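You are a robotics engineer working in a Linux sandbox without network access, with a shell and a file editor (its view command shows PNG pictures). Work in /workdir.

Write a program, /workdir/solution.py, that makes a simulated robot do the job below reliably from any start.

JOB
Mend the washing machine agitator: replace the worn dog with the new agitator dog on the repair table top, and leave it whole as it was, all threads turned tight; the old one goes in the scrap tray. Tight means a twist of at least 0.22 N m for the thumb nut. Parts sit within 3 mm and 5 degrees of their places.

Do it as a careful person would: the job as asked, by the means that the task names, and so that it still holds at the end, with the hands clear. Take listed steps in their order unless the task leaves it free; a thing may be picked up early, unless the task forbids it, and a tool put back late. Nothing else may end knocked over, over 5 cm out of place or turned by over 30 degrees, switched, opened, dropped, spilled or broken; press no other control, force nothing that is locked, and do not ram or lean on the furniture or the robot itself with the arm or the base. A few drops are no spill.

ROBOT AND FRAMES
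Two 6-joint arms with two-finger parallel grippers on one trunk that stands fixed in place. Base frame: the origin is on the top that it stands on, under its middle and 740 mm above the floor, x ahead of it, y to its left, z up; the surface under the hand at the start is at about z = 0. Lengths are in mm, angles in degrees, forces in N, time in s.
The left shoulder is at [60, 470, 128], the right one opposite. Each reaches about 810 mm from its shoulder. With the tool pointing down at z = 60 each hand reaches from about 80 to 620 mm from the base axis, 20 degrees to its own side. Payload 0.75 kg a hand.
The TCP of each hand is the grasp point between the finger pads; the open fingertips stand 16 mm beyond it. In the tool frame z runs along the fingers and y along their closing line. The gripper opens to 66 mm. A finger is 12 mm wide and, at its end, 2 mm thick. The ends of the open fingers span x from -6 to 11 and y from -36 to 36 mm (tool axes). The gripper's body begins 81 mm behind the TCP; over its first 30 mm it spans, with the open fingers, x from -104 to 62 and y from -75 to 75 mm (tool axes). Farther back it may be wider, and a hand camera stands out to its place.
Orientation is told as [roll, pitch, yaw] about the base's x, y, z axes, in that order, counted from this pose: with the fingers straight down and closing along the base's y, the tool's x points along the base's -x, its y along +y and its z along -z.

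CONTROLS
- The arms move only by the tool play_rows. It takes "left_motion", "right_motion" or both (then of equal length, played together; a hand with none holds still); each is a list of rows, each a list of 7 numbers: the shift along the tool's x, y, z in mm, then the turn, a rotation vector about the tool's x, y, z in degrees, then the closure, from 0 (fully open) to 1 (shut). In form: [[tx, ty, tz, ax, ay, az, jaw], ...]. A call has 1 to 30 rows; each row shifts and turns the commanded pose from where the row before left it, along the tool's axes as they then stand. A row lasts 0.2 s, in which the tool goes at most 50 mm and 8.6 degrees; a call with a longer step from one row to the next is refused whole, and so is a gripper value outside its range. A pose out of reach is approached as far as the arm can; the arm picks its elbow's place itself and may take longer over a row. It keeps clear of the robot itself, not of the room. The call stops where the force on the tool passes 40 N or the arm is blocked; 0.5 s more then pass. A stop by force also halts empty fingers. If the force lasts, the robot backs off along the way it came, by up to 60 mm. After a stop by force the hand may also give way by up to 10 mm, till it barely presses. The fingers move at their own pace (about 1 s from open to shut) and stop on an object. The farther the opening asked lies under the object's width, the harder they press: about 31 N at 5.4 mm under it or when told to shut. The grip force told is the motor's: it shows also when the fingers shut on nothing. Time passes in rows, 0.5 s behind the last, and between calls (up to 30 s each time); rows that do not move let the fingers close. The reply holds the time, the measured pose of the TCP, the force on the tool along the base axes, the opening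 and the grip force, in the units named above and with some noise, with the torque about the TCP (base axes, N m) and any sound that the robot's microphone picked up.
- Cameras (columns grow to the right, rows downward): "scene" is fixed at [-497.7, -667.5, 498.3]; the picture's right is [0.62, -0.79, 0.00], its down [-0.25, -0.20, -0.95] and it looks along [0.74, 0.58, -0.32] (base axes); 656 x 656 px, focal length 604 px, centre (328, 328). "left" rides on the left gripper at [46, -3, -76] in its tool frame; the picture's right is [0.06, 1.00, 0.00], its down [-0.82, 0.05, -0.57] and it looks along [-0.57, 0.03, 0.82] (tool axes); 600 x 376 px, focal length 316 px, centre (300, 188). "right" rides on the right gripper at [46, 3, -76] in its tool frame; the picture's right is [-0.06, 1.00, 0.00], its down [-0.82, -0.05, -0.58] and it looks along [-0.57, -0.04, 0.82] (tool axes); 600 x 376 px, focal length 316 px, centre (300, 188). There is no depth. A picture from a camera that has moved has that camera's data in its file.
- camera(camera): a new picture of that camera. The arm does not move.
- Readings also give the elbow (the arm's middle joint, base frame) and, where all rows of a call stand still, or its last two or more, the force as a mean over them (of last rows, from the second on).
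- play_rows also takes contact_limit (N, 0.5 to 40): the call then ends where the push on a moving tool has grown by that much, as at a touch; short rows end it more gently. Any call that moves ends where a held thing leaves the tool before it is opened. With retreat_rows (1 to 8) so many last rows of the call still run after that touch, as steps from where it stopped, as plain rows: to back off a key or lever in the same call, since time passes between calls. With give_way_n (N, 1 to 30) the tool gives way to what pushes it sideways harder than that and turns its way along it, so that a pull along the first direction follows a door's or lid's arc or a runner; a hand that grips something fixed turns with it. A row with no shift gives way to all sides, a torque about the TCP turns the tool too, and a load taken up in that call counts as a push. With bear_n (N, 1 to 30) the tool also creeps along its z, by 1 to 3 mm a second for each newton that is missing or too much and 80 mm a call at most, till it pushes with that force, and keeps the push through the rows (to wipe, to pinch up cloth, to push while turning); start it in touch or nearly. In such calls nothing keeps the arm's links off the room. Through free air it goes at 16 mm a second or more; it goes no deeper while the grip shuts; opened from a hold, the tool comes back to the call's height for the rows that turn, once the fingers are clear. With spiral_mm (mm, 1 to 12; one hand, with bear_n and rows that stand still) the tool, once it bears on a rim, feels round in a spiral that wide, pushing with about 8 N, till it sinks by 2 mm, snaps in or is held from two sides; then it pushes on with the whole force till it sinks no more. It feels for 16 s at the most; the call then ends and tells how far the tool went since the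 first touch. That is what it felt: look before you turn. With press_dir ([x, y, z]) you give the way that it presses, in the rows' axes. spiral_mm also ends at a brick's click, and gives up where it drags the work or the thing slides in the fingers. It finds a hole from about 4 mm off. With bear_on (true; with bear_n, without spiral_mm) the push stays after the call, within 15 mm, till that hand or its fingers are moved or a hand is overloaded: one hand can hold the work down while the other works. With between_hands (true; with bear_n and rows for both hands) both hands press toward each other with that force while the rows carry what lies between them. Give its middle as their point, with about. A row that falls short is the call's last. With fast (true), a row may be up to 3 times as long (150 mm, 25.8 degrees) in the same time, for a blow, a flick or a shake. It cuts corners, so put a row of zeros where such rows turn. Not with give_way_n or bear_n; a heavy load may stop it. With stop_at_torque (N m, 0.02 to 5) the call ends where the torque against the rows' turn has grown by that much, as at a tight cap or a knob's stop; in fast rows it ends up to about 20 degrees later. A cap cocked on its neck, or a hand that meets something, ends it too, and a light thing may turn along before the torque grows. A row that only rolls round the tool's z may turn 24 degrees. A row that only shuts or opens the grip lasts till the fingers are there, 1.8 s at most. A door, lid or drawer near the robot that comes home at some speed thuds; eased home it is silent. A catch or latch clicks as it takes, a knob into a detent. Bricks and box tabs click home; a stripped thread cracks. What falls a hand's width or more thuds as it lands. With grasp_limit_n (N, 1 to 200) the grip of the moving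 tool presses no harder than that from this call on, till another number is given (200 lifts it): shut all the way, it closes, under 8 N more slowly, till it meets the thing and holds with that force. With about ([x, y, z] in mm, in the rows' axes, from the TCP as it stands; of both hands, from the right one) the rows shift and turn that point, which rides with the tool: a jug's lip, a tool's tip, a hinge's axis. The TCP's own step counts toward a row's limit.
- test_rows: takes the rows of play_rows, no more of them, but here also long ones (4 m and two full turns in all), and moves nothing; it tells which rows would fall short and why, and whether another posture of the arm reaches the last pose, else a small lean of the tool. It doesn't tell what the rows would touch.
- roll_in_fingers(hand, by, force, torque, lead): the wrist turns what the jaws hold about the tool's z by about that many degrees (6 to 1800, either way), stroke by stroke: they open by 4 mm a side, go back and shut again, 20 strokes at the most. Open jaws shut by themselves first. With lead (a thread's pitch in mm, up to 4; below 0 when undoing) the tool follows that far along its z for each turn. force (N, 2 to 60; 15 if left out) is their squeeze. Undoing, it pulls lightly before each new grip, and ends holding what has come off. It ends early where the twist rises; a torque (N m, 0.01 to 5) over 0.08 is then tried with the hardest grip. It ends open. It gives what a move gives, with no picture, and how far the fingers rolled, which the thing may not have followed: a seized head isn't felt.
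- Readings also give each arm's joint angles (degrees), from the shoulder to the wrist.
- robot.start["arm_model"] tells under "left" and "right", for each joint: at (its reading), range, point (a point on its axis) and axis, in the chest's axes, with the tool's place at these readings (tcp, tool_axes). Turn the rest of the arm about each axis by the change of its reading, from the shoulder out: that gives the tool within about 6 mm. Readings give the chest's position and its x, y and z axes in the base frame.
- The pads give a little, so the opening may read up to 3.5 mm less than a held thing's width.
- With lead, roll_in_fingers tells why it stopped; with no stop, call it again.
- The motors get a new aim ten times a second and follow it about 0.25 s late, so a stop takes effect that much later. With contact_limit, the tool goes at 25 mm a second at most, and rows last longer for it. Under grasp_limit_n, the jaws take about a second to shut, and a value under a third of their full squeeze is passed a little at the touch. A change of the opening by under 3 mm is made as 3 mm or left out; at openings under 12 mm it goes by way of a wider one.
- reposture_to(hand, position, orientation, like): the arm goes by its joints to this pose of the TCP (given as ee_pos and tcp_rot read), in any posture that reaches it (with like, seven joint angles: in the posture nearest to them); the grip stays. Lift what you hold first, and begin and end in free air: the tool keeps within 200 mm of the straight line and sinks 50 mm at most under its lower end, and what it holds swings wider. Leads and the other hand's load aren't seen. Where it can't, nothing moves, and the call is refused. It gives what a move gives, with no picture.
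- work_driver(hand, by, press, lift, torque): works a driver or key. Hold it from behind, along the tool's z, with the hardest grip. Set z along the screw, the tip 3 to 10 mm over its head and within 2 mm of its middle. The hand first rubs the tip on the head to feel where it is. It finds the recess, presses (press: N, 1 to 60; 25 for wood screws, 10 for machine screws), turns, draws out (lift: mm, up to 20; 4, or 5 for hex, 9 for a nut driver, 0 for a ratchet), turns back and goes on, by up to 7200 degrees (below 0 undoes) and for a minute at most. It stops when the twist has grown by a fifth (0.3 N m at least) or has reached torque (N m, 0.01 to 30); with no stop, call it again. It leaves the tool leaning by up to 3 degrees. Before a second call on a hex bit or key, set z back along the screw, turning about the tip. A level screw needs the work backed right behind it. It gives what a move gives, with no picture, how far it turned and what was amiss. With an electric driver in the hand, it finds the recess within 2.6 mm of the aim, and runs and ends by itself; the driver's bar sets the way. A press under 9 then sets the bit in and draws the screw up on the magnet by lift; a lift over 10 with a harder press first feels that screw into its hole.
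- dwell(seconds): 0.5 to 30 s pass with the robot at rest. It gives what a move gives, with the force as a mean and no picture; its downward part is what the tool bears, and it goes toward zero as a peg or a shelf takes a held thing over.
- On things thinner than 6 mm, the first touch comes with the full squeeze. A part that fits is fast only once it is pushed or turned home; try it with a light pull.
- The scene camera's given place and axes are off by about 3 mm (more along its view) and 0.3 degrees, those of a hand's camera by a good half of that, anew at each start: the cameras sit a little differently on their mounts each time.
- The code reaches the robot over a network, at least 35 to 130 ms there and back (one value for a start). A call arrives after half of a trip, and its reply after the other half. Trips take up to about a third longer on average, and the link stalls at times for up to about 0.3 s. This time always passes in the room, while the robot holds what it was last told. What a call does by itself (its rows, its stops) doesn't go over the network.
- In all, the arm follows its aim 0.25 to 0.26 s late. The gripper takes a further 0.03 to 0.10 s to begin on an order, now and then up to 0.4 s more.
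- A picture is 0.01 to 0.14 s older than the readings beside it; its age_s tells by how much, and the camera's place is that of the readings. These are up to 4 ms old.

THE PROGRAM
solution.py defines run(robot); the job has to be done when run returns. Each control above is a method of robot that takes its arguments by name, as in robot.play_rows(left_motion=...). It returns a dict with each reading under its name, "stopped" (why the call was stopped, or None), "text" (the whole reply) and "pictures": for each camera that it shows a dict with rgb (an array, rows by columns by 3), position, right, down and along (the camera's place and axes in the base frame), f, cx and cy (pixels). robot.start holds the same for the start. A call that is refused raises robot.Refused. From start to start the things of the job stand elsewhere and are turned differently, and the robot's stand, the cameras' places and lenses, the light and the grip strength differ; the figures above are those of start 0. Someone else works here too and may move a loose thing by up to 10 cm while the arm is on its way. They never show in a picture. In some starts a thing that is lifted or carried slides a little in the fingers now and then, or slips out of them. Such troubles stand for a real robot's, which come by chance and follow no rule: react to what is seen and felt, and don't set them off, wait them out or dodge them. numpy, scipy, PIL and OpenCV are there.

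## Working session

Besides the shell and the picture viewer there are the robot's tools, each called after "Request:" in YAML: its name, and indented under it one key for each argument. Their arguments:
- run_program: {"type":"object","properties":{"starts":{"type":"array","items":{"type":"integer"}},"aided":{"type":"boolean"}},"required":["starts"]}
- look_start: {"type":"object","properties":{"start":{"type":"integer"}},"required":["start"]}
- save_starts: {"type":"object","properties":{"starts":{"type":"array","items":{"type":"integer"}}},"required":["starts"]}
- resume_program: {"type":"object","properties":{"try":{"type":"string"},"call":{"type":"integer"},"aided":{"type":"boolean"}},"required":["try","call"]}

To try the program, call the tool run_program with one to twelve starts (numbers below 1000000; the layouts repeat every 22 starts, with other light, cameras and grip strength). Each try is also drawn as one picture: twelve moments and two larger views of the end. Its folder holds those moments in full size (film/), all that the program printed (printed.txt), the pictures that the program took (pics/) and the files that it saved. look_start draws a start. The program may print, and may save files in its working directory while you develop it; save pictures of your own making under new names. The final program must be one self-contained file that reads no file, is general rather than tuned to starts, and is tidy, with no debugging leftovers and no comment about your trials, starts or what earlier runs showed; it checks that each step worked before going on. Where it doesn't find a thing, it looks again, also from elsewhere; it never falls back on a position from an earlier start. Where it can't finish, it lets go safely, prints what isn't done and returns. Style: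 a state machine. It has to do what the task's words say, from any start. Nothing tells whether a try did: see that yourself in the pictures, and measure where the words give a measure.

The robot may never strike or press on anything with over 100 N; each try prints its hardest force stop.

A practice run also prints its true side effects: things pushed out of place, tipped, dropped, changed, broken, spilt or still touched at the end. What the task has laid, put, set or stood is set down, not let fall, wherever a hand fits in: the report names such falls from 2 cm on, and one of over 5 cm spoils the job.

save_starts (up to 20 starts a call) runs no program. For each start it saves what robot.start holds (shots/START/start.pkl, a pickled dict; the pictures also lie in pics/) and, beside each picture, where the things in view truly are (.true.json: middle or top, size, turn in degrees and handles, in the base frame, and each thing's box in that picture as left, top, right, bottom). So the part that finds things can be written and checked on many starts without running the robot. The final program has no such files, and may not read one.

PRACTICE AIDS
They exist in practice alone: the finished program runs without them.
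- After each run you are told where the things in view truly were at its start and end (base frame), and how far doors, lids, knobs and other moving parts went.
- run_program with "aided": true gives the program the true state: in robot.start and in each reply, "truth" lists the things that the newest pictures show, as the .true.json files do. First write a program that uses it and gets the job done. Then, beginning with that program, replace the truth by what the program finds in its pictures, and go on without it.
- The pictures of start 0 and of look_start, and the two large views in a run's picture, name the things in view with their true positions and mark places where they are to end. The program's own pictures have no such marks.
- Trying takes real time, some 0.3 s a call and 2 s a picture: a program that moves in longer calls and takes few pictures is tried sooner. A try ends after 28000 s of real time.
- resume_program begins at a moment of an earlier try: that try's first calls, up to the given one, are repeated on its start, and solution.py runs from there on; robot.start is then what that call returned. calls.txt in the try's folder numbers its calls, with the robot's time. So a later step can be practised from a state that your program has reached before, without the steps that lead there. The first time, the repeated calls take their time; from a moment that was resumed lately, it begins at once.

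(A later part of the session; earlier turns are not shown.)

Request:
run_program:
  starts: [0,2,6,9,10,13,17,21]
  aided: true

```text
start 0: the program ran to its end; ended at 408 s after 206 calls; force stops 7, the hardest at 60 N; side effects: ag plate is still touched; ag nut is still touched; picture: runs/029_start0/film.png
truly, at the start (base frame, mm): agitator base middle [199.0, -99.0, 105.0], turned -104.0 degrees; thrust ring middle [199.0, -99.0, 57.0], turned -104.0 degrees; agitator dog middle [39.0, -170.0, 11.0], turned 13.0 degrees; auger sleeve middle [199.0, -99.0, 108.0], turned -104.0 degrees; retainer plate middle [199.0, -99.0, 166.0], turned -104.0 degrees; softener cup middle [199.0, -99.0, 198.0], turned -104.0 degrees; scrap top [191.0, 164.0, 4.0], turned -56.0 degrees; leaflet middle [507.0, -301.0, 133.0], turned -91.0 degrees; washer parts box middle [530.0, 420.0, 40.0], turned -78.0 degrees
truly, at the end (base frame, mm): agitator base middle [260.0, -468.0, 267.0], turned 115.0 degrees; thrust ring middle [262.0, -466.0, 219.0], turned 115.0 degrees; agitator dog middle [39.0, -170.0, 11.0], turned 13.0 degrees; auger sleeve middle [260.0, -468.0, 269.0], turned 115.0 degrees; retainer plate middle [258.0, -468.0, 327.0], turned 115.0 degrees; thumb nut middle [257.0, -470.0, 353.0], turned -16.0 degrees; softener cup middle [267.0, -807.0, 37.0], turned 156.0 degrees; scrap top [191.0, 164.0, 4.0], turned -56.0 degrees; leaflet middle [507.0, -301.0, 133.0], turned -91.0 degrees; washer parts box middle [530.0, 420.0, 40.0], turned -78.0 degrees
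While trying to unscrew the nut: the right arm was stopped: stopped in row 5 (right hand): the force on the tool passed its limit at 46 N (the readings are from after the stop); the commanded pose is now the measured one.
While trying to unscrew the nut: the right arm was stopped: stopped in row 3 (right hand): the force on the tool passed its limit at 53 N (the readings are from after the stop); the commanded pose is now the measured one.
While trying to unscrew the nut: the right arm was stopped: stopped in row 3 (right hand): the force on the tool passed its limit at 47 N (the readings are from after the stop); the commanded pose is now the measured one.
While trying to unscrew the nut: the right arm was stopped: stopped in row 3 (right hand): the force on the tool passed its limit at 46 N (the readings are from after the stop); the commanded pose is now the measured one.
While trying to unscrew the nut: the right arm was stopped: stopped in row 3 (right hand): the force on the tool passed its limit at 47 N (the readings are from after the stop); the commanded pose is now the measured one.
While trying to unscrew the nut: the right arm was stopped: stopped in row 3 (right hand): the force on the tool passed its limit at 60 N (the readings are from after the stop); the commanded pose is now the measured one.
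Not done: unscrew the nut; take off the retainer; take off the sleeve; put the worn dog in the scrap tray; set in the new dog; put on the sleeve; put on the retainer; screw the nut tight; press on the cup; slide the agitator back.

start 2: the program ran to its end; ended at 632 s after 407 calls; force stops 0; side effects: ag worn is still touched; picture: runs/029_start2/film.png
truly, at the start (base frame, mm): agitator base middle [86.0, -255.0, 105.0], turned -90.0 degrees; thrust ring middle [86.0, -255.0, 57.0], turned -90.0 degrees; agitator dog middle [237.0, -472.0, 11.0], turned 92.0 degrees; auger sleeve middle [86.0, -255.0, 108.0], turned -90.0 degrees; retainer plate middle [86.0, -255.0, 166.0], turned -90.0 degrees; softener cup middle [86.0, -255.0, 198.0], turned -90.0 degrees; scrap top [129.0, 3.0, 4.0], turned -93.0 degrees; leaflet middle [395.0, -541.0, 133.0], turned -80.0 degrees; washer parts box middle [480.0, 320.0, 40.0], turned -78.0 degrees
truly, at the end (base frame, mm): agitator base middle [175.0, -268.0, 105.0], turned -90.0 degrees; thrust ring middle [176.0, -269.0, 58.0], turned -90.0 degrees; dog carrier middle [174.0, -269.0, 113.0], turned -89.0 degrees; agitator dog middle [174.0, -241.0, 123.0], turned 91.0 degrees; agitator dog middle [237.0, -472.0, 11.0], turned 92.0 degrees; auger sleeve middle [416.0, -217.0, 48.0], turned -91.0 degrees; retainer plate middle [291.0, -71.0, 10.0], turned -90.0 degrees; thumb nut middle [197.0, -593.0, 9.0], turned -100.0 degrees; softener cup middle [442.0, -44.0, 37.0], turned 150.0 degrees; worn dog middle [266.0, 473.0, 343.0], turned -180.0 degrees; scrap top [129.0, 3.0, 4.0], turned -93.0 degrees; leaflet middle [395.0, -541.0, 133.0], turned -80.0 degrees; washer parts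 box middle [480.0, 320.0, 40.0], turned -78.0 degrees
While trying to put the worn dog in the scrap tray: the agitator does not show its worn dog.
While trying to put the worn dog in the scrap tray: the agitator does not show its worn dog.
While trying to put the worn dog in the scrap tray: the agitator does not show its worn dog.
While trying to put the worn dog in the scrap tray: the worn dog lies askew in the fingers.
While trying to put the worn dog in the scrap tray: the worn dog lies askew in the fingers.
While trying to put the worn dog in the scrap tray: the worn dog lies askew in the fingers.
Not done: put the worn dog in the scrap tray; set in the new dog; put on the sleeve; put on the retainer; screw the nut tight; press on the cup; slide the agitator back.

start 6: the program ran to its end; ended at 806 s after 280 calls; force stops 0; side effects: none; picture: runs/029_start6/film.png
truly, at the start (base frame, mm): agitator base middle [249.0, 17.0, 105.0], turned -87.0 degrees; thrust ring middle [249.0, 17.0, 57.0], turned -87.0 degrees; agitator dog middle [158.0, -273.0, 11.0], turned 50.0 degrees; auger sleeve middle [249.0, 17.0, 108.0], turned -87.0 degrees; retainer plate middle [249.0, 17.0, 166.0], turned -87.0 degrees; softener cup middle [249.0, 17.0, 198.0], turned -87.0 degrees; scrap top [371.0, 261.0, 4.0], turned -129.0 degrees; leaflet middle [409.0, -355.0, 133.0], turned -90.0 degrees; scrap tray middle [371.0, 261.0, 11.0], turned -129.0 degrees
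truly, at the end (base frame, mm): agitator base middle [249.0, 17.0, 105.0], turned -87.0 degrees; thrust ring middle [249.0, 17.0, 57.0], turned -87.0 degrees; agitator dog middle [158.0, -273.0, 11.0], turned 50.0 degrees; auger sleeve middle [249.0, 17.0, 108.0], turned -87.0 degrees; retainer plate middle [249.0, 17.0, 166.0], turned -87.0 degrees; softener cup middle [249.0, 17.0, 199.0], turned -87.0 degrees; scrap top [371.0, 261.0, 4.0], turned -129.0 degrees; leaflet middle [409.0, -355.0, 133.0], turned -90.0 degrees; scrap tray middle [371.0, 261.0, 11.0], turned -129.0 degrees
While trying to take off the cup: the cup is stuck.
While trying to take off the cup: the agitator cannot be found.
While trying to take off the cup: the agitator cannot be found.
While trying to take off the cup: the agitator cannot be found.
While trying to take off the cup: the agitator cannot be found.
While trying to take off the cup: the agitator cannot be found.
Not done: take off the cup; slide the agitator to where a hand can work on it; unscrew the nut; take off the retainer; take off the sleeve; put the worn dog in the scrap tray; set in the new dog; put on the sleeve; put on the retainer; screw the nut tight; press on the cup; slide the agitator back.

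start 9: the program ran to its end; ended at 1088 s after 736 calls; force stops 0; side effects: none; picture: runs/029_start9/film.png
truly, at the start (base frame, mm): agitator base middle [197.0, -115.0, 105.0], turned -95.0 degrees; thrust ring middle [197.0, -115.0, 57.0], turned -95.0 degrees; agitator dog middle [200.0, -362.0, 11.0], turned -146.0 degrees; auger sleeve middle [197.0, -115.0, 108.0], turned -95.0 degrees; retainer plate middle [197.0, -115.0, 166.0], turned -95.0 degrees; softener cup middle [197.0, -115.0, 198.0], turned -95.0 degrees; scrap top [212.0, 225.0, 4.0], turned -107.0 degrees; leaflet middle [443.0, -407.0, 133.0], turned -87.0 degrees; washer parts box middle [530.0, 420.0, 40.0], turned -78.0 degrees; scrap tray middle [212.0, 225.0, 11.0], turned -107.0 degrees
truly, at the end (base frame, mm): agitator base middle [198.0, -114.0, 105.0], turned -94.0 degrees; thrust ring middle [199.0, -114.0, 57.0], turned -94.0 degrees; auger sleeve middle [199.0, -114.0, 108.0], turned -95.0 degrees; retainer plate middle [198.0, -114.0, 165.0], turned -94.0 degrees; softener cup middle [198.0, -114.0, 198.0], turned -95.0 degrees; worn dog middle [210.0, 225.0, 15.0], turned -137.0 degrees; scrap top [212.0, 225.0, 4.0], turned -107.0 degrees; leaflet middle [443.0, -407.0, 133.0], turned -87.0 degrees; scrap tray middle [212.0, 225.0, 11.0], turned -107.0 degrees
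While trying to put the worn dog in the scrap tray: the worn dog lies askew in the fingers.
While trying to put the worn dog in the scrap tray: the worn dog has moved.
While trying to set in the new dog: the new dog is not on its seat.
The agitator is mended.

start 10: the program ran to its end; ended at 990 s after 693 calls; force stops 0; side effects: none; picture: runs/029_start10/film.png
truly, at the start (base frame, mm): agitator base middle [204.0, 224.0, 105.0], turned -54.0 degrees; thrust ring middle [204.0, 224.0, 57.0], turned -54.0 degrees; agitator dog middle [171.0, -53.0, 11.0], turned -124.0 degrees; auger sleeve middle [204.0, 224.0, 108.0], turned -54.0 degrees; retainer plate middle [204.0, 224.0, 166.0], turned -54.0 degrees; softener cup middle [204.0, 224.0, 198.0], turned -54.0 degrees; scrap top [279.0, 531.0, 4.0], turned -90.0 degrees; scrap tray middle [279.0, 531.0, 11.0], turned -90.0 degrees
truly, at the end (base frame, mm): agitator base middle [204.0, 224.0, 105.0], turned -56.0 degrees; thrust ring middle [203.0, 224.0, 57.0], turned -56.0 degrees; auger sleeve middle [203.0, 224.0, 108.0], turned -54.0 degrees; retainer plate middle [204.0, 224.0, 165.0], turned -54.0 degrees; softener cup middle [204.0, 224.0, 198.0], turned -51.0 degrees; worn dog middle [284.0, 530.0, 15.0], turned 179.0 degrees; scrap top [279.0, 531.0, 4.0], turned -90.0 degrees; scrap tray middle [279.0, 531.0, 11.0], turned -90.0 degrees
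The agitator is mended.

start 13: the program ran to its end; ended at 994 s after 665 calls; force stops 0; side effects: none; picture: runs/029_start13/film.png
truly, at the start (base frame, mm): agitator base middle [131.0, -220.0, 105.0], turned -118.0 degrees; thrust ring middle [131.0, -220.0, 57.0], turned -118.0 degrees; agitator dog middle [240.0, -414.0, 11.0], turned -165.0 degrees; auger sleeve middle [131.0, -220.0, 108.0], turned -118.0 degrees; retainer plate middle [131.0, -220.0, 166.0], turned -118.0 degrees; softener cup middle [131.0, -220.0, 198.0], turned -118.0 degrees; scrap top [251.0, 28.0, 4.0], turned -64.0 degrees; leaflet middle [412.0, -406.0, 133.0], turned -85.0 degrees; washer parts box middle [530.0, 320.0, 40.0], turned -78.0 degrees
truly, at the end (base frame, mm): agitator base middle [131.0, -222.0, 105.0], turned -118.0 degrees; thrust ring middle [131.0, -222.0, 57.0], turned -119.0 degrees; agitator dog middle [107.0, -209.0, 123.0], turned 152.0 degrees; auger sleeve middle [131.0, -221.0, 108.0], turned -118.0 degrees; retainer plate middle [131.0, -222.0, 165.0], turned -118.0 degrees; softener cup middle [131.0, -222.0, 198.0], turned -115.0 degrees; worn dog middle [251.0, 31.0, 15.0], turned -125.0 degrees; scrap top [251.0, 28.0, 4.0], turned -64.0 degrees; leaflet middle [412.0, -406.0, 133.0], turned -85.0 degrees; washer parts box middle [530.0, 320.0, 40.0], turned -78.0 degrees
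The agitator is mended.

start 17: the program ran to its end; ended at 1006 s after 690 calls; force stops 0; side effects: none; picture: runs/029_start17/film.png
truly, at the start (base frame, mm): agitator base middle [83.0, 201.0, 105.0], turned -91.0 degrees; thrust ring middle [83.0, 201.0, 57.0], turned -91.0 degrees; agitator dog middle [178.0, -128.0, 11.0], turned 33.0 degrees; auger sleeve middle [83.0, 201.0, 108.0], turned -91.0 degrees; retainer plate middle [83.0, 201.0, 166.0], turned -91.0 degrees; softener cup middle [83.0, 201.0, 198.0], turned -91.0 degrees; scrap top [226.0, 537.0, 4.0], turned -78.0 degrees; scrap tray middle [226.0, 537.0, 11.0], turned -78.0 degrees; leaflet middle [416.0, -114.0, 133.0], turned -75.0 degrees
truly, at the end (base frame, mm): agitator base middle [83.0, 201.0, 105.0], turned -93.0 degrees; thrust ring middle [84.0, 201.0, 57.0], turned -93.0 degrees; auger sleeve middle [84.0, 201.0, 108.0], turned -95.0 degrees; retainer plate middle [83.0, 201.0, 166.0], turned -101.0 degrees; softener cup middle [83.0, 201.0, 198.0], turned -96.0 degrees; worn dog middle [227.0, 537.0, 15.0], turned -168.0 degrees; scrap top [226.0, 537.0, 4.0], turned -78.0 degrees; scrap tray middle [226.0, 537.0, 11.0], turned -78.0 degrees
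The agitator is mended.

start 21: the program ran to its end; ended at 1108 s after 758 calls; force stops 0; side effects: none; picture: runs/029_start21/film.png
truly, at the start (base frame, mm): agitator base middle [36.0, -238.0, 105.0], turned -86.0 degrees; thrust ring middle [36.0, -238.0, 57.0], turned -86.0 degrees; agitator dog middle [224.0, -323.0, 11.0], turned -166.0 degrees; auger sleeve middle [36.0, -238.0, 108.0], turned -86.0 degrees; retainer plate middle [36.0, -238.0, 166.0], turned -86.0 degrees; softener cup middle [36.0, -238.0, 198.0], turned -86.0 degrees; scrap top [230.0, 105.0, 4.0], turned -101.0 degrees; leaflet middle [435.0, -354.0, 133.0], turned -88.0 degrees; washer parts box middle [480.0, 370.0, 40.0], turned -78.0 degrees
truly, at the end (base frame, mm): agitator base middle [36.0, -240.0, 105.0], turned -89.0 degrees; thrust ring middle [36.0, -240.0, 57.0], turned -89.0 degrees; auger sleeve middle [35.0, -239.0, 108.0], turned -80.0 degrees; retainer plate middle [35.0, -240.0, 166.0], turned -83.0 degrees; softener cup middle [36.0, -240.0, 198.0], turned 163.0 degrees; worn dog middle [231.0, 105.0, 15.0], turned 108.0 degrees; scrap top [230.0, 105.0, 4.0], turned -101.0 degrees; leaflet middle [435.0, -354.0, 133.0], turned -88.0 degrees
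While trying to press on the cup: the cup is not where it was.
The agitator is mended.
```

```bash
cd /workdir; ls; ls runs | tail -12; wc -l src/*.py tools/*.py
```

```text
__pycache__
pics
runs
shots
solution.py
src
start0
tmp
tools
025_start9
026_start9
027_start9
028_start9
029_start0
029_start10
029_start13
029_start17
029_start2
029_start21
029_start6
029_start9
   116 src/a_geometry.py
    43 src/b_kinematics.py
   142 src/c_shapes.py
   186 src/d_vision.py
   192 src/e_arm.py
    57 src/f_calibration.py
   345 src/g_room.py
   139 src/h_scout.py
   197 src/i_fitter.py
   215 src/j_job.py
    94 tools/arm3.py
    17 tools/crop.py
    32 tools/dev.py
    11 tools/e1.py
    23 tools/e10.py
    29 tools/e11.py
    24 tools/e12.py
    29 tools/e13.py
    16 tools/e14.py
     7 tools/e15.py
    17 tools/e16.py
    25 tools/e2.py
    24 tools/e3.py
    15 tools/e4.py
    16 tools/e5.py
    16 tools/e6.py
    10 tools/e7.py
    22 tools/e8.py
    23 tools/e9.py
    82 tools/fit1.py
   117 tools/hooks.py
    41 tools/kin3.py
    47 tools/lib0.py
    84 tools/lib1.py
   123 tools/lib2.py
   135 tools/lib3.py
    16 tools/mont.py
    14 tools/plot.py
     2 tools/s0.py
    14 tools/s1.py
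    45 tools/vis1.py
    28 tools/x1.py
    26 tools/x2.py
    19 tools/x_base.py
  2875 total
```

```bash
cd /workdir; cat src/a_*.py src/b_*.py src/c_*.py
```

```text
"""Replace the worn dog of a washing machine agitator.

The arms calibrate themselves on the agitator, slide it to where a hand can work straight down on it, take it
apart, change the dog, put it together and slide it back. Lengths are in mm and angles in degrees.
"""
import collections
import contextlib
import copy
import enum
import functools
import itertools
import re

import cv2
import numpy as np
from scipy.optimize import least_squares
from scipy.spatial import cKDTree
from scipy.spatial.transform import Rotation

inv, norm = np.linalg.inv, np.linalg.norm


class Failure(Exception):
    """The job cannot go on."""


class Blocked(Failure):
    """An arm cannot get where it is to go."""


class Lost(Failure):
    """A thing is not where it should be."""

    def __init__(self, thing, trouble):
        super().__init__(f'the {thing.name} {trouble}')
        self.thing = thing


# ---------------------------------------------------------------- poses (4 x 4 matrices, or stacks of them)

def shift(x=0., y=0., z=0.):
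    place = np.stack(np.broadcast_arrays(x, y, z), -1)
    pose = np.zeros(place.shape[:-1] + (4, 4)) + np.eye(4)
    pose[..., :3, 3] = place
    return pose


def turn(axis, angle):
    angle, i, j = np.radians(angle), (axis + 1) % 3, (axis + 2) % 3
    pose = np.zeros(np.shape(angle) + (4, 4)) + np.eye(4)
    pose[..., i, i] = pose[..., j, j] = np.cos(angle)
    pose[..., j, i], pose[..., i, j] = np.sin(angle), -np.sin(angle)
    return pose


def twist(step):
    """The pose made of a shift and a rotation vector."""
    step = np.array(step, float)
    pose = shift(step[..., 0], step[..., 1], step[..., 2])
    pose[..., :3, :3] = Rotation.from_rotvec(step[..., 3:], degrees=True).as_matrix()
    return pose


def untwist(pose):
    return np.concatenate([pose[..., :3, 3], Rotation.from_matrix(pose[..., :3, :3]).as_rotvec(degrees=True)], -1)


def nudge(pose, step):
    """The pose shifted along the base axes and turned about its own origin."""
    moved = twist(step) @ pose
    moved[..., :3, 3] = pose[:3, 3] + np.asarray(step)[..., :3]
    return moved


def offset(pose, origin):
    """The step that nudges origin onto pose."""
    return np.concatenate([(pose - origin)[..., :3, 3], untwist(pose @ inv(origin))[..., 3:]], -1)


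def carry(pose, points):
    return np.asarray(points) @ np.swapaxes(pose[..., :3, :3], -1, -2) + pose[..., None, :3, 3]


def upright(x, y, z=0., yaw=0.):
    return shift(x, y, z) @ turn(2, yaw)


def yaw_of(pose):
    return np.degrees(np.arctan2(-pose[..., 0, 1], pose[..., 1, 1]))


def tilt_of(pose):
    return np.degrees(np.arccos(np.clip(pose[..., 2, 2], -1, 1)))


def apart(pose, other):
    return norm(pose[..., :2, 3] - other[..., :2, 3], axis=-1)


def lattice(*axes):
    """All combinations of the values on the axes, one to a row."""
    return np.stack(np.meshgrid(*axes, indexing='ij'), -1).reshape(-1, len(axes)).astype(float)


def span(reach, step):
    return np.arange(-int(reach / step), int(reach / step) + 1) * step


def spread(rows, count):
    """At most count of the rows, evenly picked."""
    return rows[np.linspace(0, len(rows) - 1, min(len(rows), count)).astype(int)]


def shifts(across, step, up=0., rise=1.):
    """A grid of steps without a turn."""
    return lattice(span(across, step), span(across, step), span(up, rise), [0], [0], [0])
# ---------------------------------------------------------------- arm kinematics, counted from the shoulder

UPPER_ARM, FOREARM, HAND = np.array([59.5, 0, 300]), 300., 199.7
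DOWN = np.diag([-1., 1, -1, 1])


def links(joints):
    """The poses of elbow, wrist and tool."""
    q = np.moveaxis(np.asarray(joints), -1, 0)
    elbow = turn(2, q[0]) @ turn(1, q[1]) @ shift(*UPPER_ARM) @ turn(1, q[2])
    wrist = elbow @ shift(z=FOREARM) @ turn(2, q[3]) @ turn(1, q[4])
    return elbow, wrist, wrist @ turn(2, q[5]) @ shift(z=HAND)


def posture(tool):
    """The joint angles, elbow up, for a pose of the tool; not a number where it is out of reach."""
    wrist = tool[..., :3, 3] - HAND * tool[..., :3, 2]
    upper, reach = norm(UPPER_ARM), norm(wrist, axis=-1)
    slope = np.arctan2(np.hypot(wrist[..., 0], wrist[..., 1]), wrist[..., 2])
    with np.errstate(invalid='ignore'):
        at_shoulder = np.arccos((upper ** 2 + reach ** 2 - FOREARM ** 2) / (2 * upper * reach))
        at_wrist = np.arccos((FOREARM ** 2 + reach ** 2 - upper ** 2) / (2 * FOREARM * reach))
    q1 = np.arctan2(wrist[..., 1], wrist[..., 0])
    q2 = slope - at_shoulder - np.arctan2(UPPER_ARM[0], UPPER_ARM[2])
    rest = turn(1, -np.degrees(slope + at_wrist)) @ turn(2, -np.degrees(q1)) @ tool
    q4 = np.arctan2(rest[..., 1, 2], rest[..., 0, 2])
    q5 = np.arccos(np.clip(rest[..., 2, 2], -1, 1))
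    q6 = np.arctan2(rest[..., 2, 1], -rest[..., 2, 0])
    return np.degrees(np.stack([q1, q2, slope + at_wrist - q2, q4, q5, q6], -1))


def weight(joints):
    """The torque (N m) of the arm's own weight on each joint."""
    elbow, wrist, tool = links(joints)
    at_elbow, at_wrist = elbow[..., :3, 3], wrist[..., :3, 3]
    hand = 0.7 * ((tool @ [-8, 0, -105, 1])[..., :3] - at_wrist) + 5.64 * wrist[..., :3, 2]
    forearm = hand + 1.32 * (at_wrist - at_elbow)
    loads = [(elbow, 1, forearm + 2.14 * at_elbow), (elbow, 1, forearm), (elbow, 2, hand), (wrist, 1, hand),
             (tool, 2, hand)]
    torques = [9.81e-3 * np.cross(lever, link[..., :3, axis])[..., 2] for link, axis, lever in loads]
    return np.stack([np.zeros_like(torques[0]), *torques], -1)


# ---------------------------------------------------------------- shapes of the parts

WOOD, PALE, SLATE, BLUE, RED, YELLOW, BROWN, STEEL = range(8)


class Shape:
    """What a camera sees of a thing: points on its edges (with their directions), points on its skin (with their
    colours), and the rings (inner and outer radius, bottom, top) and boxes that hide what lies behind them."""

    def __init__(self, edges=(), skin=(), rings=(), boxes=()):
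        self.edges, self.skin = np.reshape(edges, (-1, 6)), np.reshape(skin, (-1, 4))
        self.rings, self.boxes = np.reshape(rings, (-1, 4)), list(boxes)

    def __add__(self, other):
        return Shape(np.r_[self.edges, other.edges], np.r_[self.skin, other.skin], np.r_[self.rings, other.rings],
                     self.boxes + other.boxes)

    def at(self, pose):
        """The shape moved within its assembly; rings stay on the axis."""
        edges = np.c_[carry(pose, self.edges[:, :3]), self.edges[:, 3:] @ pose[:3, :3].T]
        return Shape(edges, np.c_[carry(pose, self.skin[:, :3]), self.skin[:, 3]],
                     self.rings + np.array([0, 0, 1, 1]) * pose[2, 3],
                     [(inward @ inv(pose), low, high) for inward, low, high in self.boxes])

    def hides(self, points, eye, skin=0.5):
        ray = eye - points + 1e-6
        hidden = np.zeros(len(points), bool)
        nearest = -(points[:, :2] * ray[:, :2]).sum(1) / (ray[:, :2] ** 2).sum(1)

        def radius(t):
            return norm(points[:, :2] + t[:, None] * ray[:, :2], axis=1)

        for inner, outer, bottom, top in self.rings:
            enter, leave = np.sort(np.clip(([[bottom + skin], [top - skin]] - points[:, 2]) / ray[:, 2], 0, 1), 0)
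            hidden |= ((leave > enter) & (radius(np.clip(nearest, enter, leave)) < outer - skin)
                       & (np.maximum(radius(enter), radius(leave)) > inner + skin))
        for inward, low, high in self.boxes:
            ends = (np.array([low + skin, high - skin])[:, None] - carry(inward, points)) / (ray @ inward[:3, :3].T)
            hidden |= ends.max(0).min(1).clip(None, 1) > ends.min(0).max(1).clip(0)
        return hidden

    def distance(self, points):
        """How far the points lie outside the rings and boxes."""
        radius, z = np.hypot(points[..., 0], points[..., 1]), points[..., 2]
        gaps = [np.stack([radius - outer, z - top]) for _, outer, _, top in self.rings]
        for inward, low, high in self.boxes:
            inside = carry(inward, points)
            gaps.append(np.moveaxis(np.maximum(low - inside, inside - high), -1, 0))
        return np.min([norm(gap.clip(0), axis=0) + gap.max(0).clip(None, 0) for gap in gaps], 0)

    def outline(self, eye):
        """The edges, with the lines along which the eye grazes the round sides."""
        edges, bearing = [self.edges], np.arctan2(eye[1], eye[0])
        for _, radius, bottom, top in self.rings:
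            if top - bottom > 10 and norm(eye[:2]) > 1.2 * radius:
                for angle in bearing + np.array([-1, 1]) * np.arccos(radius / norm(eye[:2])):
                    x, y = radius * np.cos(angle), radius * np.sin(angle)
                    edges.append(lines((x, y, bottom), (x, y, top), step=3).edges)
        return np.vstack(edges)


def circle(radius, z, step=2.5):
    angle = np.linspace(0, 2 * np.pi, int(np.clip(2 * np.pi * radius / step, 16, 160)), endpoint=False)
    cos, sin = np.cos(angle), np.sin(angle)
    return np.c_[radius * cos, radius * sin, z + 0 * cos, -sin, cos, 0 * cos]


def lines(*corners, step=1.5):
    edges = []
    for start, end in zip(np.array(corners[:-1], float), np.array(corners[1:], float)):
        length = norm(end - start)
        count = int(np.clip(round(length / step), 1, 20))
        edges += [[*(start + (end - start) * (i + 0.5) / count), *(end - start) / length] for i in range(count)]
    return Shape(edges)


def painted(tone, points):
    return Shape(skin=np.c_[points[:, :3], np.full(len(points), tone)])


def lathe(tone, rings, circles):
    """A round part: its solid rings, and the circles (radius, height) that show as edges."""
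    skin = []
    for inner, outer, bottom, top in rings:
        rim = min(2., (outer - inner) / 2)
        skin += [circle(radius, top, 12) for radius in (inner + rim, outer - rim)]
        skin += [circle(outer, z, 12) for z in np.arange(bottom + 3, top - 2, 12)]
    return Shape(np.vstack([circle(*c) for c in circles]), rings=rings) + painted(tone, np.vstack(skin))


def block(x, y, bottom, top):
    """A solid box between the bounds on x and y."""
    return Shape(boxes=[(np.eye(4), np.array([x[0], y[0], bottom]), np.array([x[1], y[1], top]))])


def frame(x, y, z):
    """The edges of a level rectangle."""
    return lines(*[(x[i], y[j], z) for i, j in ((0, 0), (1, 0), (1, 1), (0, 1), (0, 0))])


def dog(tone, tooth):
    """Its three teeth point along x."""
    teeth = [corner for y in (-9, -3, 3) for corner in ((5.7, y), (5.7 + tooth, y + 5))]
    skin = lattice(np.linspace(-6.9, 5.6, 5), np.linspace(-8.9, 8.9, 6), np.linspace(1, 21.9, 6))
    return sum([lines(*[(x, y, 22) for x, y in [(-7, -9), *teeth, (5.7, 9), (-7, 9), (-7, -9)]]),
                lines((5.7, -9, 0), (-7, -9, 0), (-7, 9, 0), (5.7, 9, 0)),
                *[lines((x, y, 9), (x, y, 22), step=2.5) for x, y in teeth[1:]],
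                *[lines((-7, y, 0), (-7, y, 22), step=2.5) for y in (-9, 9)]],
               block((-7, 5.7), (-9, 9), 0, 22) + painted(tone, skin))


def fourfold(shape):
    return sum((shape.at(turn(2, angle)) for angle in (90, 180, 270)), shape)


CUP = lathe(BLUE, [(38, 42, 0, 51.5), (0, 38, 20, 41.4), (0, 15.2, 41.4, 70), (0, 12, 70, 73)],
            [(42, 51.4), (38, 51.8), (15.2, 69.9), (12.1, 73), (15.2, 41.4), (42, 0)])
NUT = lathe(RED, [(4.2, 16.5, 0, 18)], [(16.4, 17.6), (4.2, 18), (16.5, 1)])
RETAINER = lathe(SLATE, [(4.4, 45, 0, 5.2), (32.9, 37.1, 5.2, 12), (4.4, 20.1, 5.2, 20)],
                 [(45, 5.2), (32.9, 12.7), (37.1, 11.2), (20.1, 20), (4.35, 20)])
SLEEVE = lathe(PALE, [(15.8, 24, 81, 96), (15.8, 45, 70, 80.5), (41, 45, 0, 70)],
               [(24, 96), (15.8, 96), (43, 81.6), (45, 79.3), (45, 0)])
NEW_DOG, WORN_DOG = dog(YELLOW, 4.3), dog(BROWN, 1.3)
BASE = lathe(PALE, [(0, 110, 0, 6), (0, 47, 6, 55), (40, 48, 55, 60), (0, 40.4, 60, 107)],
             [(110, 6), (110, 0), (48, 60), (48, 55)])
STUD = Shape(rings=[(0, 5.5, 112, 156), (0, 4, 156, 189), (0, 3, 189, 210)])
DISC = lathe(SLATE, [(0, 38.4, 107, 112)], [(38.4, 112)])
POCKET = (lines((8, -9.9, 5.7), (-8, -9.9, 5.7), (-8, 9.9, 5.7), (8, 9.9, 5.7))
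          + lines((8, -12.6, 5.7), (-10.7, -12.6, 5.7), (-10.7, 12.6, 5.7), (8, 12.6, 5.7))
          + frame((8, 10.4), (-10, 10), 4))
POCKETS = upright(0, 0, 112, np.arange(4) * 90) @ shift(27.35)
CARRIER = sum((NEW_DOG.at(pocket) for pocket in POCKETS[1:]), DISC + STUD + fourfold(POCKET.at(POCKETS[0])))
TRAY = (frame((-64.7, 64.7), (-49.7, 49.7), 21) + frame((-62, 62), (-47, 47), 21.5) + block((-58, 58), (-43, 43), 0, 3)
        + painted(STEEL, lattice(span(48, 12), span(33, 11), [4]))
        + painted(WOOD, np.vstack([lattice(span(60, 20), [-75, 75], [0]), lattice([-90, 90], span(40, 20), [0])])))
BOARD = (frame((-210, 210), (0, 295), 0) + block((-210, 210), (0, 295), -60, 0)
         + painted(PALE, lattice(span(195, 39), np.linspace(12, 280, 8), [0])))
LEAFLET = (BOARD.at(shift(y=-96) @ turn(0, 64))
           + painted(WOOD, lattice(span(200, 40), [-112, -135], [0]))
           + painted(WOOD, lattice([-260, -230, 230, 260], [-90, -60, -30], [0])))
FIXTURES = [(Shape(rings=[(0, 48, 0, 75)]) + block((-22, 22), (-22, 22), 0, 900).at(shift(z=70) @ turn(1, -17)),
             shift()), *[(Shape(rings=[(0, 105, 0, 25), (0, 70, 0, 90)]), shift(60, y)) for y in (-470, 470)]]
```

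```bash
cd /workdir; cat src/d_*.py src/e_*.py
```

```text
# ---------------------------------------------------------------- finding shapes in pictures

class Fit(collections.namedtuple('Fit', 'pose edges colour information', defaults=(None, 0., -1., None))):
    """With the share of the edges that were found, the colours' agreement, and the information on the pose."""

    @property
    def good(self):
        return self.edges > 0.4 and self.edges + self.colour > 0.6


def ramp(value, zero, one):
    return np.clip((value - zero) / (one - zero), 0, 1)


# How well a pixel suits each tone, from its warmth, redness and lightness beyond those of the table top.
TONES = {
    WOOD: lambda warm, red, light: ramp(warm, -0.26, -0.02) * ramp(warm, 0.45, 0.3) * ramp(red, 0.22, 0.14),
    PALE: lambda warm, red, light: ramp(warm, -0.02, -0.26) * ramp(warm, -0.65, -0.45) * ramp(light, -1.1, -0.7),
    SLATE: lambda warm, red, light: ramp(warm, -0.25, -0.4) * ramp(warm, -1.2, -0.9) * ramp(light, 0.1, -0.15),
    BLUE: lambda warm, red, light: ramp(warm, -0.45, -0.7),
    RED: lambda warm, red, light: ramp(red, 0.4, 0.6),
    YELLOW: lambda warm, red, light: ramp(warm - 2.5 * red, 0.25, 0.5) * ramp(warm, 0.1, 0.3),
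    BROWN: lambda warm, red, light: ramp(red, 0.03, 0.12) * ramp(red, 0.6, 0.45) * ramp(light, -0.1, -0.35),
    STEEL: lambda warm, red, light: ramp(warm, -0.02, -0.26) * ramp(warm, -0.7, -0.5) + ramp(red, 0.15, 0.3)}


class View:
    """A picture from a hand's camera. Its pose follows the arm's calibration."""

    def __init__(self, arm, picture):
        self.arm, self.rgb = arm, picture['rgb']
        self.focal, self.centre = picture['f'], np.array([picture['cx'], picture['cy']]) - 0.5
        self.joints = posture(inv(arm.shoulder) @ camera_pose(picture) @ inv(arm.mount))
        self.place()
        covered = np.pad(np.zeros(np.subtract(self.rgb.shape[:2], 2), np.uint8), 1, constant_values=1)
        for side in (1, -1):
            corners = self.pixels((FINGER + [0, arm.gap / 2, 0]) * [1, side, 1], self.tool)
            cv2.fillConvexPoly(covered, cv2.convexHull(corners.astype(np.int32)), 1)
        self.clear = 1 - cv2.dilate(covered, np.ones((7, 7))).astype(np.float32)

    def place(self):
        self.tool = self.arm.tool(self.joints)
        self.pose = self.tool @ self.arm.eye

    def pixels(self, points, pose=np.eye(4)):
        seen = carry(inv(self.pose) @ pose, points)
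        return seen[..., :2] / np.maximum(seen[..., 2:], 1) * self.focal + self.centre

    @staticmethod
    def sample(image, pixels, method=cv2.INTER_LINEAR):
        pixels = np.clip(pixels, -9, 2000).astype(np.float32)
        return cv2.remap(image, pixels[..., 0], pixels[..., 1], method)

    def eye(self, pose):
        return (inv(pose) @ self.pose)[:3, 3]

    def grain(self, shape, pose):
        """The length of a pixel at the shape."""
        return norm(self.eye(pose) - shape.skin[:, :3].mean(0)) / self.focal

    @functools.lru_cache(2)
    def hues(self):
        red, green, blue = np.moveaxis(np.log(cv2.GaussianBlur(self.rgb.astype(np.float32), (0, 0), 1) + 6), -1, 0)
        return np.stack([red - blue, red - green, green], -1)

    @functools.lru_cache(8)
    def tone(self, tone):
        """From -1 to 1, how well each pixel suits the tone; 0 where it is covered, or dark and dull."""
        warm, red, light = np.moveaxis(self.hues() - self.arm.wood, -1, 0)
        known = self.clear * np.maximum(ramp(light, -1.45, -1.05), ramp(abs(warm + 0.3), 0.35, 0.55))
        return (2 * np.minimum(TONES[tone](warm, red, light), 1) - 1) * known

    @functools.lru_cache(4)
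    def slopes(self, blur):
        """The products of the picture's slopes across and down."""
        if blur:
            return cv2.GaussianBlur(self.slopes(0), (0, 0), blur)
        level = cv2.GaussianBlur(np.sqrt(self.rgb.astype(np.float32) + 4) * 16, (0, 0), 0.7)
        level = 0.55 * level + 0.45 * level.mean(2, keepdims=True)
        across, down = (cv2.Scharr(level, -1, *order) / 32 for order in ((1, 0), (0, 1)))
        return np.stack([(across * across).mean(2), (across * down).mean(2), (down * down).mean(2)], -1)

    def contrast(self, pixels, normals, blur=0):
        """How steeply the picture changes along the normals, from 0 to 1."""
        method = cv2.INTER_LINEAR if blur else cv2.INTER_CUBIC
        xx, xy, yy = np.moveaxis(self.sample(self.slopes(blur), pixels, method), -1, 0)
        x, y = normals[..., 0], normals[..., 1]
        slope = np.sqrt(np.maximum(xx * x * x + 2 * xy * x * y + yy * y * y, 0))
        return slope / (slope + 4 * (1 + blur) ** 0.5)

    def open_to(self, points, pose, blockers):
        """Which of the points no other shape hides."""
        seen = np.ones(len(points), bool)
        for shape, place in blockers:
            seen &= ~shape.hides(carry(inv(place) @ pose, points), self.eye(place), -0.5)
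        return seen

    def edges(self, shape, pose, blockers=(), covered_too=False):
        """The points of the edges in view, and the edges' normals in the picture."""
        eye = self.eye(pose)
        edges = shape.outline(eye)
        pixels = self.pixels(edges[:, :3], pose)
        along = self.pixels(edges[:, :3] + edges[:, 3:], pose) - pixels
        seen = self.open_to(edges[:, :3], pose, blockers) & ~shape.hides(edges[:, :3], eye)
        seen &= covered_too | (self.sample(self.clear, pixels[None])[0] > 0.9)
        normals = along[:, ::-1] * [1, -1] / (norm(along, axis=1, keepdims=True) + 1e-9)
        return edges[seen, :3], normals[seen]

    def colour(self, shape, poses, like=None, blockers=()):
        """For each pose, from -1 to 1, how well the skin's colours agree; what cannot be seen counts 0.
        Only that skin counts which faces the camera at the pose like."""
        skin, total = shape.skin, np.zeros(len(poses))
        if like is not None:
            skin = skin[~shape.hides(skin[:, :3], self.eye(like)) & self.open_to(skin[:, :3], like, blockers)]
        tones, counts = np.unique(skin[:, 3], return_counts=True)
        for tone, share in zip(tones, counts ** 0.5 / sum(counts ** 0.5)):
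            points = spread(skin[skin[:, 3] == tone, :3], 1 + int(120 * share))
            for first in range(0, len(poses), 4000):
                part = slice(first, first + 4000)
                total[part] += share * self.sample(self.tone(tone), self.pixels(points, poses[part])).mean(1)
        return total

    def scores(self, shape, poses, like, blur, blockers=()):
        """For each pose, how well edges and colours agree with the picture."""
        points, normals = (spread(rows, 240) for rows in self.edges(shape, like, blockers, covered_too=True))
        score = 0.15 * self.colour(shape, poses, like, blockers)
        for first in range(0, len(poses) if len(points) else 0, 4000):
            part = slice(first, first + 4000)
            pixels = self.pixels(points, poses[part])
            clear = self.sample(self.clear, pixels)
            score[part] += ((self.contrast(pixels, normals, blur) - 0.2) * clear).sum(1) / np.sqrt(
                len(points) * np.maximum(clear.sum(1), 1))
        return score

    def search(self, shape, pose, steps, blur, blockers=(), yaws=(0,)):
        """The best of the poses that the turns about its own axis and the steps lead to."""
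        starts = pose @ turn(2, yaws)
        scores = np.array([self.scores(shape, nudge(start, steps), start, blur, blockers) for start in starts])
        start, step = np.unravel_index(scores.argmax(), scores.shape)
        return nudge(starts[start], steps[step])

    def measure(self, pixels, normals, window):
        """How far along each normal the nearest clear edge lies, and its merit (0 where there is none)."""
        walk = span(window + 1, 0.5)
        profile = self.contrast(pixels[:, None] + normals[:, None] * walk[:, None], normals[:, None])
        before, here, after, walk = profile[:, :-2], profile[:, 1:-1], profile[:, 2:], walk[1:-1]
        merit = here * ((here >= before) & (here > after) & (here > 0.22)) * np.exp(-(walk / window) ** 2 / 2)
        peak = np.arange(len(pixels)), merit.argmax(1)
        bend = np.minimum(before - 2 * here + after, -1e-6)[peak]
        return walk[peak[1]] + np.clip((before - after)[peak] / bend / 4, -0.5, 0.5), merit[peak]

    def refine(self, shape, pose, expected, slack, blockers=(), windows=(3, 2.5, 2, 1.5, 1.5), axes=np.eye(4)):
        """Draws the edges onto the picture's. slack is how far, along and about the axes, the pose may lie from the
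        expected one."""
        prior = np.kron(np.eye(2), axes[:3, :3]) / slack
        prior = prior @ prior.T
        for window in windows:
            points, normals = self.edges(shape, pose, blockers)
            if len(points) < 25:
                return Fit()
            pixels = self.pixels(points, pose)
            miss, merit = self.measure(pixels, normals, window)
            rates = ((self.pixels(points, nudge(pose, np.eye(6) * 0.01)) - pixels) * normals).sum(2).T / 0.01
            step = np.zeros(6)
            for _ in range(4):
                trust = merit / (1 + ((miss - rates @ step) / (window / 3)) ** 2) * 400 / max(len(points), 100)
                information = rates.T @ (rates * trust[:, None])
                step = np.linalg.solve(information + prior, rates.T @ (trust * miss) - prior @ offset(pose, expected))
            pose = nudge(pose, step)
        found = np.mean((merit > 0) & (abs(miss - rates @ step) < 0.9))
        return Fit(pose, found, self.colour(shape, pose[None], pose, blockers)[0], information)

    def find(self, shape, pose, reach, twirl, blockers):
        """Fits an upright shape that stands within reach of the pose, turned by twirl at most."""
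        grain, height = self.grain(shape, pose), pose[2, 3]
        step = max(reach / 6, 2 * grain)
        pose = self.search(shape, pose, shifts(reach, step), step / grain / 2, blockers, span(twirl, 7.5))
        while step > 1.5 * grain:
            step, twirl = step / 2, min(twirl, 4)
            pose = self.search(shape, pose, shifts(3 * step, step, 2, 2), step / grain / 2, blockers, span(twirl, 2))
        expected = shift(z=height - pose[2, 3]) @ pose
        return self.refine(shape, pose, expected, (10, 10, 1, 0.2, 0.2, 0.1 + twirl), blockers)

    def shows(self, points, blockers):
        """Which of the points lie in the picture, with nothing in front of them."""
        return self.open_to(points, shift(), blockers) & (self.sample(self.clear, self.pixels(points)[None])[0] > 0.9)
# ---------------------------------------------------------------- one arm

SAG = np.array([0, -0.145, -0.12, -0.85, -0.1, 0])  # degrees for each N m that the motors give way
FLEX = np.array([0, 0, 0, -0.3, -0.28, -3.0])  # degrees for each N m that the links bend beyond the readings
FRICTION, FRICTION_BY_LOAD = np.array([0.3, 0.02, 0.4, 0.12, 0.07, 0.29]), np.array([0, 0.088, 0, 0, 0, 0])
LOWEST, HIGHEST = np.array([-60, -60, 22, -100, 15, -172]), np.array([75, 68, 165, 100, 123, 172])
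FINGER = np.array([(6.5, 0, 17), (-5, 0, 17), (6.5, 2.5, 17), (-17, 0, -55), (25, 25, -56), (-17, 60, -55),
                   (22, 60, -58)])
FINGER_BALLS = np.array([(0, 0, 10, 6), (0, 3, -8, 12), (0, 7, -30, 20), (0, 12, -55, 27)])
HAND_BALLS = np.array([(0, -55, -85, 27), (0, 0, -85, 27), (0, 55, -85, 27), (42, 0, -90, 22), (-80, 0, -115, 32),
                       (-45, 0, -120, 28), (0, 0, -140, 40), (0, 0, -200, 50)])
WIDEST = 66.


def camera_pose(picture):
    pose = shift(*picture['position'])
    axes = np.transpose([picture[axis] for axis in ('right', 'down', 'along')])
    pose[:3, :3] = Rotation.from_matrix(axes).as_matrix()
    return pose


class Arm:
    """Moves the true tool, as far as the calibration knows it, in spite of soft joints and friction."""

    def __init__(self, robot, side):
        self.robot, self.side, self.sign = robot, side, 1 if side == 'left' else -1
        self.shoulder = shift(60, 470 * self.sign, 128)
        self.errors = np.zeros(12)  # of the six joints' zeros, and of the camera's seat
        self.load = self.hold = None  # the thing in the fingers, and its pose in the tool's frame
        self.closure = 0.
        self.wood = None  # the hues of the table top in this hand's camera
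        self.heard = []  # the sounds that this arm's moves have made
        self.note(robot.start)
        self.resume()
        self.mount = inv(self.shoulder @ links(self.joints)[2]) @ camera_pose(robot.start['pictures'][side])

    def note(self, reply):
        roll, pitch, yaw = reply[self.side + '_tcp_rot']
        reading = upright(*reply[self.side + '_ee_pos'], yaw) @ turn(1, pitch) @ turn(0, roll) @ DOWN
        self.joints = posture(inv(self.shoulder) @ reading)
        self.gap, self.lift = reply[self.side + '_finger_gap'], reply[self.side + '_force'][2]
        self.torque = reply[self.side + '_torque'][2]
        self.heard += re.findall(r'heard: (\w+)', reply['text'])

    def resume(self):
        """Takes the command up again from where the arm stands."""
        self.command = links(self.joints + SAG * weight(self.joints))[2]
        self.trim, self.bias = np.zeros(6), np.zeros(6)

    def tool(self, joints):
        return self.shoulder @ links(joints + self.errors[:6] + FLEX * weight(joints))[2]

    @property
    def pose(self):
        return self.tool(self.joints)

    @property
    def eye(self):
        return twist(self.errors[6:]) @ self.mount

    def solve(self, pose):
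        joints = posture(inv(self.shoulder) @ pose) - self.errors[:6]
        return joints - FLEX * weight(joints)

    def leeway(self, joints):
        """How far the joints are from their nearest limit; below 0 where the arm cannot go."""
        inward = joints * [-self.sign, 1, 1, 1, 1, 1]
        return np.nan_to_num(np.minimum(inward - LOWEST, HIGHEST - inward).min(-1), nan=-99)

    def send(self, commands, **options):
        """Plays the commanded poses; tells whether a stop that was asked for ended them."""
        rows = [[*step.round(4).tolist(), self.closure]
                for step in untwist(inv(np.array([self.command, *commands[:-1]])) @ commands)]
        self.command, stop = commands[-1], None
        for first in range(0, len(rows), 30):
            reply = self.robot.play_rows(**{self.side + '_motion': rows[first:first + 30]}, **options)
            self.note(reply)
            stop = reply['stopped'] or ('out of reach' if 'out of reach' in reply['text'] else None)
            if stop:
                self.resume()
                break
        if self.load and self.gap < self.load.width - 6:
            raise Lost(self.load, 'has left the fingers')
        if stop and not options:
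            raise Blocked(f'the {self.side} arm was stopped: {stop}')
        return bool(stop)

    def follow(self, path, touching=False):
        """Runs through the postures, leading each joint by its friction. In free air it learns from the miss."""
        last, way, ways = self.joints, np.zeros(6), []
        for joints in path:
            moved = abs(joints - last) > 0.03
            way, last = np.where(moved, np.sign(joints - last), way), np.where(moved, joints, last)
            ways.append(way)
        torques, sweep = weight(path), abs(path[-1] - self.joints)
        self.trim = self.bias + (self.trim - self.bias) * np.exp(-sweep / 1.5)
        rest = path + SAG * torques + self.trim
        commands = rest + np.array(ways) * (FRICTION + FRICTION_BY_LOAD * abs(torques))
        if touching:
            self.send(links(commands)[2])
            return
        self.send(links(np.vstack([commands, commands[-1], commands[-1], rest[-1]]))[2])
        self.trim = self.trim - np.clip(self.joints - path[-1], -2, 2) * np.where(way != 0, 0.8, 0.5)
        self.bias = self.bias + (self.trim - self.bias) * 0.3 * (sweep > 1)

    def line(self, start, goal, step=25.):
        move, spin = goal[:3, 3] - start[:3, 3], untwist(inv(start) @ goal) * [0, 0, 0, 1, 1, 1]
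        count = int(max(norm(move) / step, norm(spin) / 6)) + 1
        share = np.arange(1, count + 1)[:, None] / count
        return self.solve(shift(*(move * share).T) @ start @ twist(spin * share))

    def arc(self, start, goal):
        """The postures of a move by the joints."""
        ends = self.solve(np.array([start, goal]))
        if np.isnan(ends).any():
            return ends
        fine = np.linspace(*ends, 30)
        tools = self.tool(fine)
        steps = untwist(inv(tools[:-1]) @ tools[1:])
        count = int(29 * max(norm(steps[:, :3], axis=1).max() / 35, norm(steps[:, 3:], axis=1).max() / 7)) + 1
        return np.linspace(*ends, count + 1)[1:]

    def go(self, goal, step=25., touching=False):
        path = self.line(self.pose, goal, step)
        if self.leeway(path).min() < min(-1., self.leeway(self.joints) - 0.5):
            raise Blocked(f'the {self.side} arm cannot reach far enough')
        self.follow(path, touching)

    def rise(self, height, step=25.):
        self.go(shift(z=height) @ self.pose, step)

    def settle(self, goal, within=0.8, tries=5):
        """Creeps onto the goal, with as few joints as will do."""
        scale = np.array([within, within, 1, 0.6, 0.6, 0.7])
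        for _ in range(tries):
            miss = offset(self.pose, goal) / scale
            if max(norm(miss[:2]), *abs(miss)) < 1:
                return
            rates = np.array([offset(tool, goal) / scale - miss for tool in self.tool(self.joints + np.eye(6) / 10)]).T
            for used in ([3, 4], [3, 4, 5], [1, 3, 4], [2, 3, 4], [0, 3, 4, 5], [1, 2, 3, 4], range(6)):
                change = np.zeros(6)
                change[used] = -np.linalg.lstsq(rates[:, used], miss, rcond=None)[0]
                if abs(miss + rates @ change).max() < 0.8:
                    break
            self.follow((self.joints + change / 10)[None])

    def lower(self, goal, step):
        """Goes straight down to the goal, step by step till something bears; tells how far above it that was."""
        drop, lifts = self.pose[2, 3] - goal[2, 3], []
        for height in np.linspace(drop, 0, int(abs(drop) / step) + 2)[1:]:
            self.follow(self.solve(shift(z=height) @ goal)[None], touching=True)
            before, drop = drop, self.pose[2, 3] - goal[2, 3]
            lifts.append(self.lift)
            if self.lift > lifts[0] + 13 or (drop - height > 2.8 and before - drop < 0.3 * step):
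                break
        return drop

    def pull(self, height):
        """Pulls up a little; tells whether the hand came along, and else goes back."""
        start = self.pose
        self.go(shift(z=height) @ start, 2, touching=True)
        if self.pose[2, 3] > start[2, 3] + height / 2:
            return True
        self.go(start, 2, touching=True)
        return False

    def relax(self):
        self.follow(self.joints[None], touching=True)

    def spin(self, angle, advance=0., step=20., **options):
        """Turns the tool about its own axis, clockwise from above, and moves it on like a screw."""
        share = np.linspace(0, 1, int(abs(angle) / step) + 2)[1:]
        return self.send(self.command @ shift(z=advance * share) @ turn(2, angle * share), **options)

    def grip(self, gap):
        self.closure = float(np.clip(1 - gap / WIDEST, 0, 1))
        if gap:
            self.load = None
        self.send(self.command[None])

    def balls(self, joints, gap, load=None):
        """The middles and radii of balls that cover the forearm, the hand and its load."""
        elbow, _, tool = (self.shoulder @ link for link in links(joints + self.errors[:6]))
        fingers = [(FINGER_BALLS + [0, gap / 2, 0, 0]) * [1, side, 1, 1] for side in (1, -1)]
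        hand = np.vstack([*fingers, HAND_BALLS])
        if load:
            hand = np.vstack([hand, np.c_[carry(self.hold, load.hull), np.zeros(len(load.hull))]])
        middles = np.concatenate([carry(tool, hand[:, :3]), carry(elbow, lattice([0], [0], [0, 80, 160, 240]))], -2)
        return middles, np.r_[hand[:, 3], np.full(4, 42)]

    def look(self):
        return View(self, self.robot.camera(camera=self.side)['pictures'][self.side])
```

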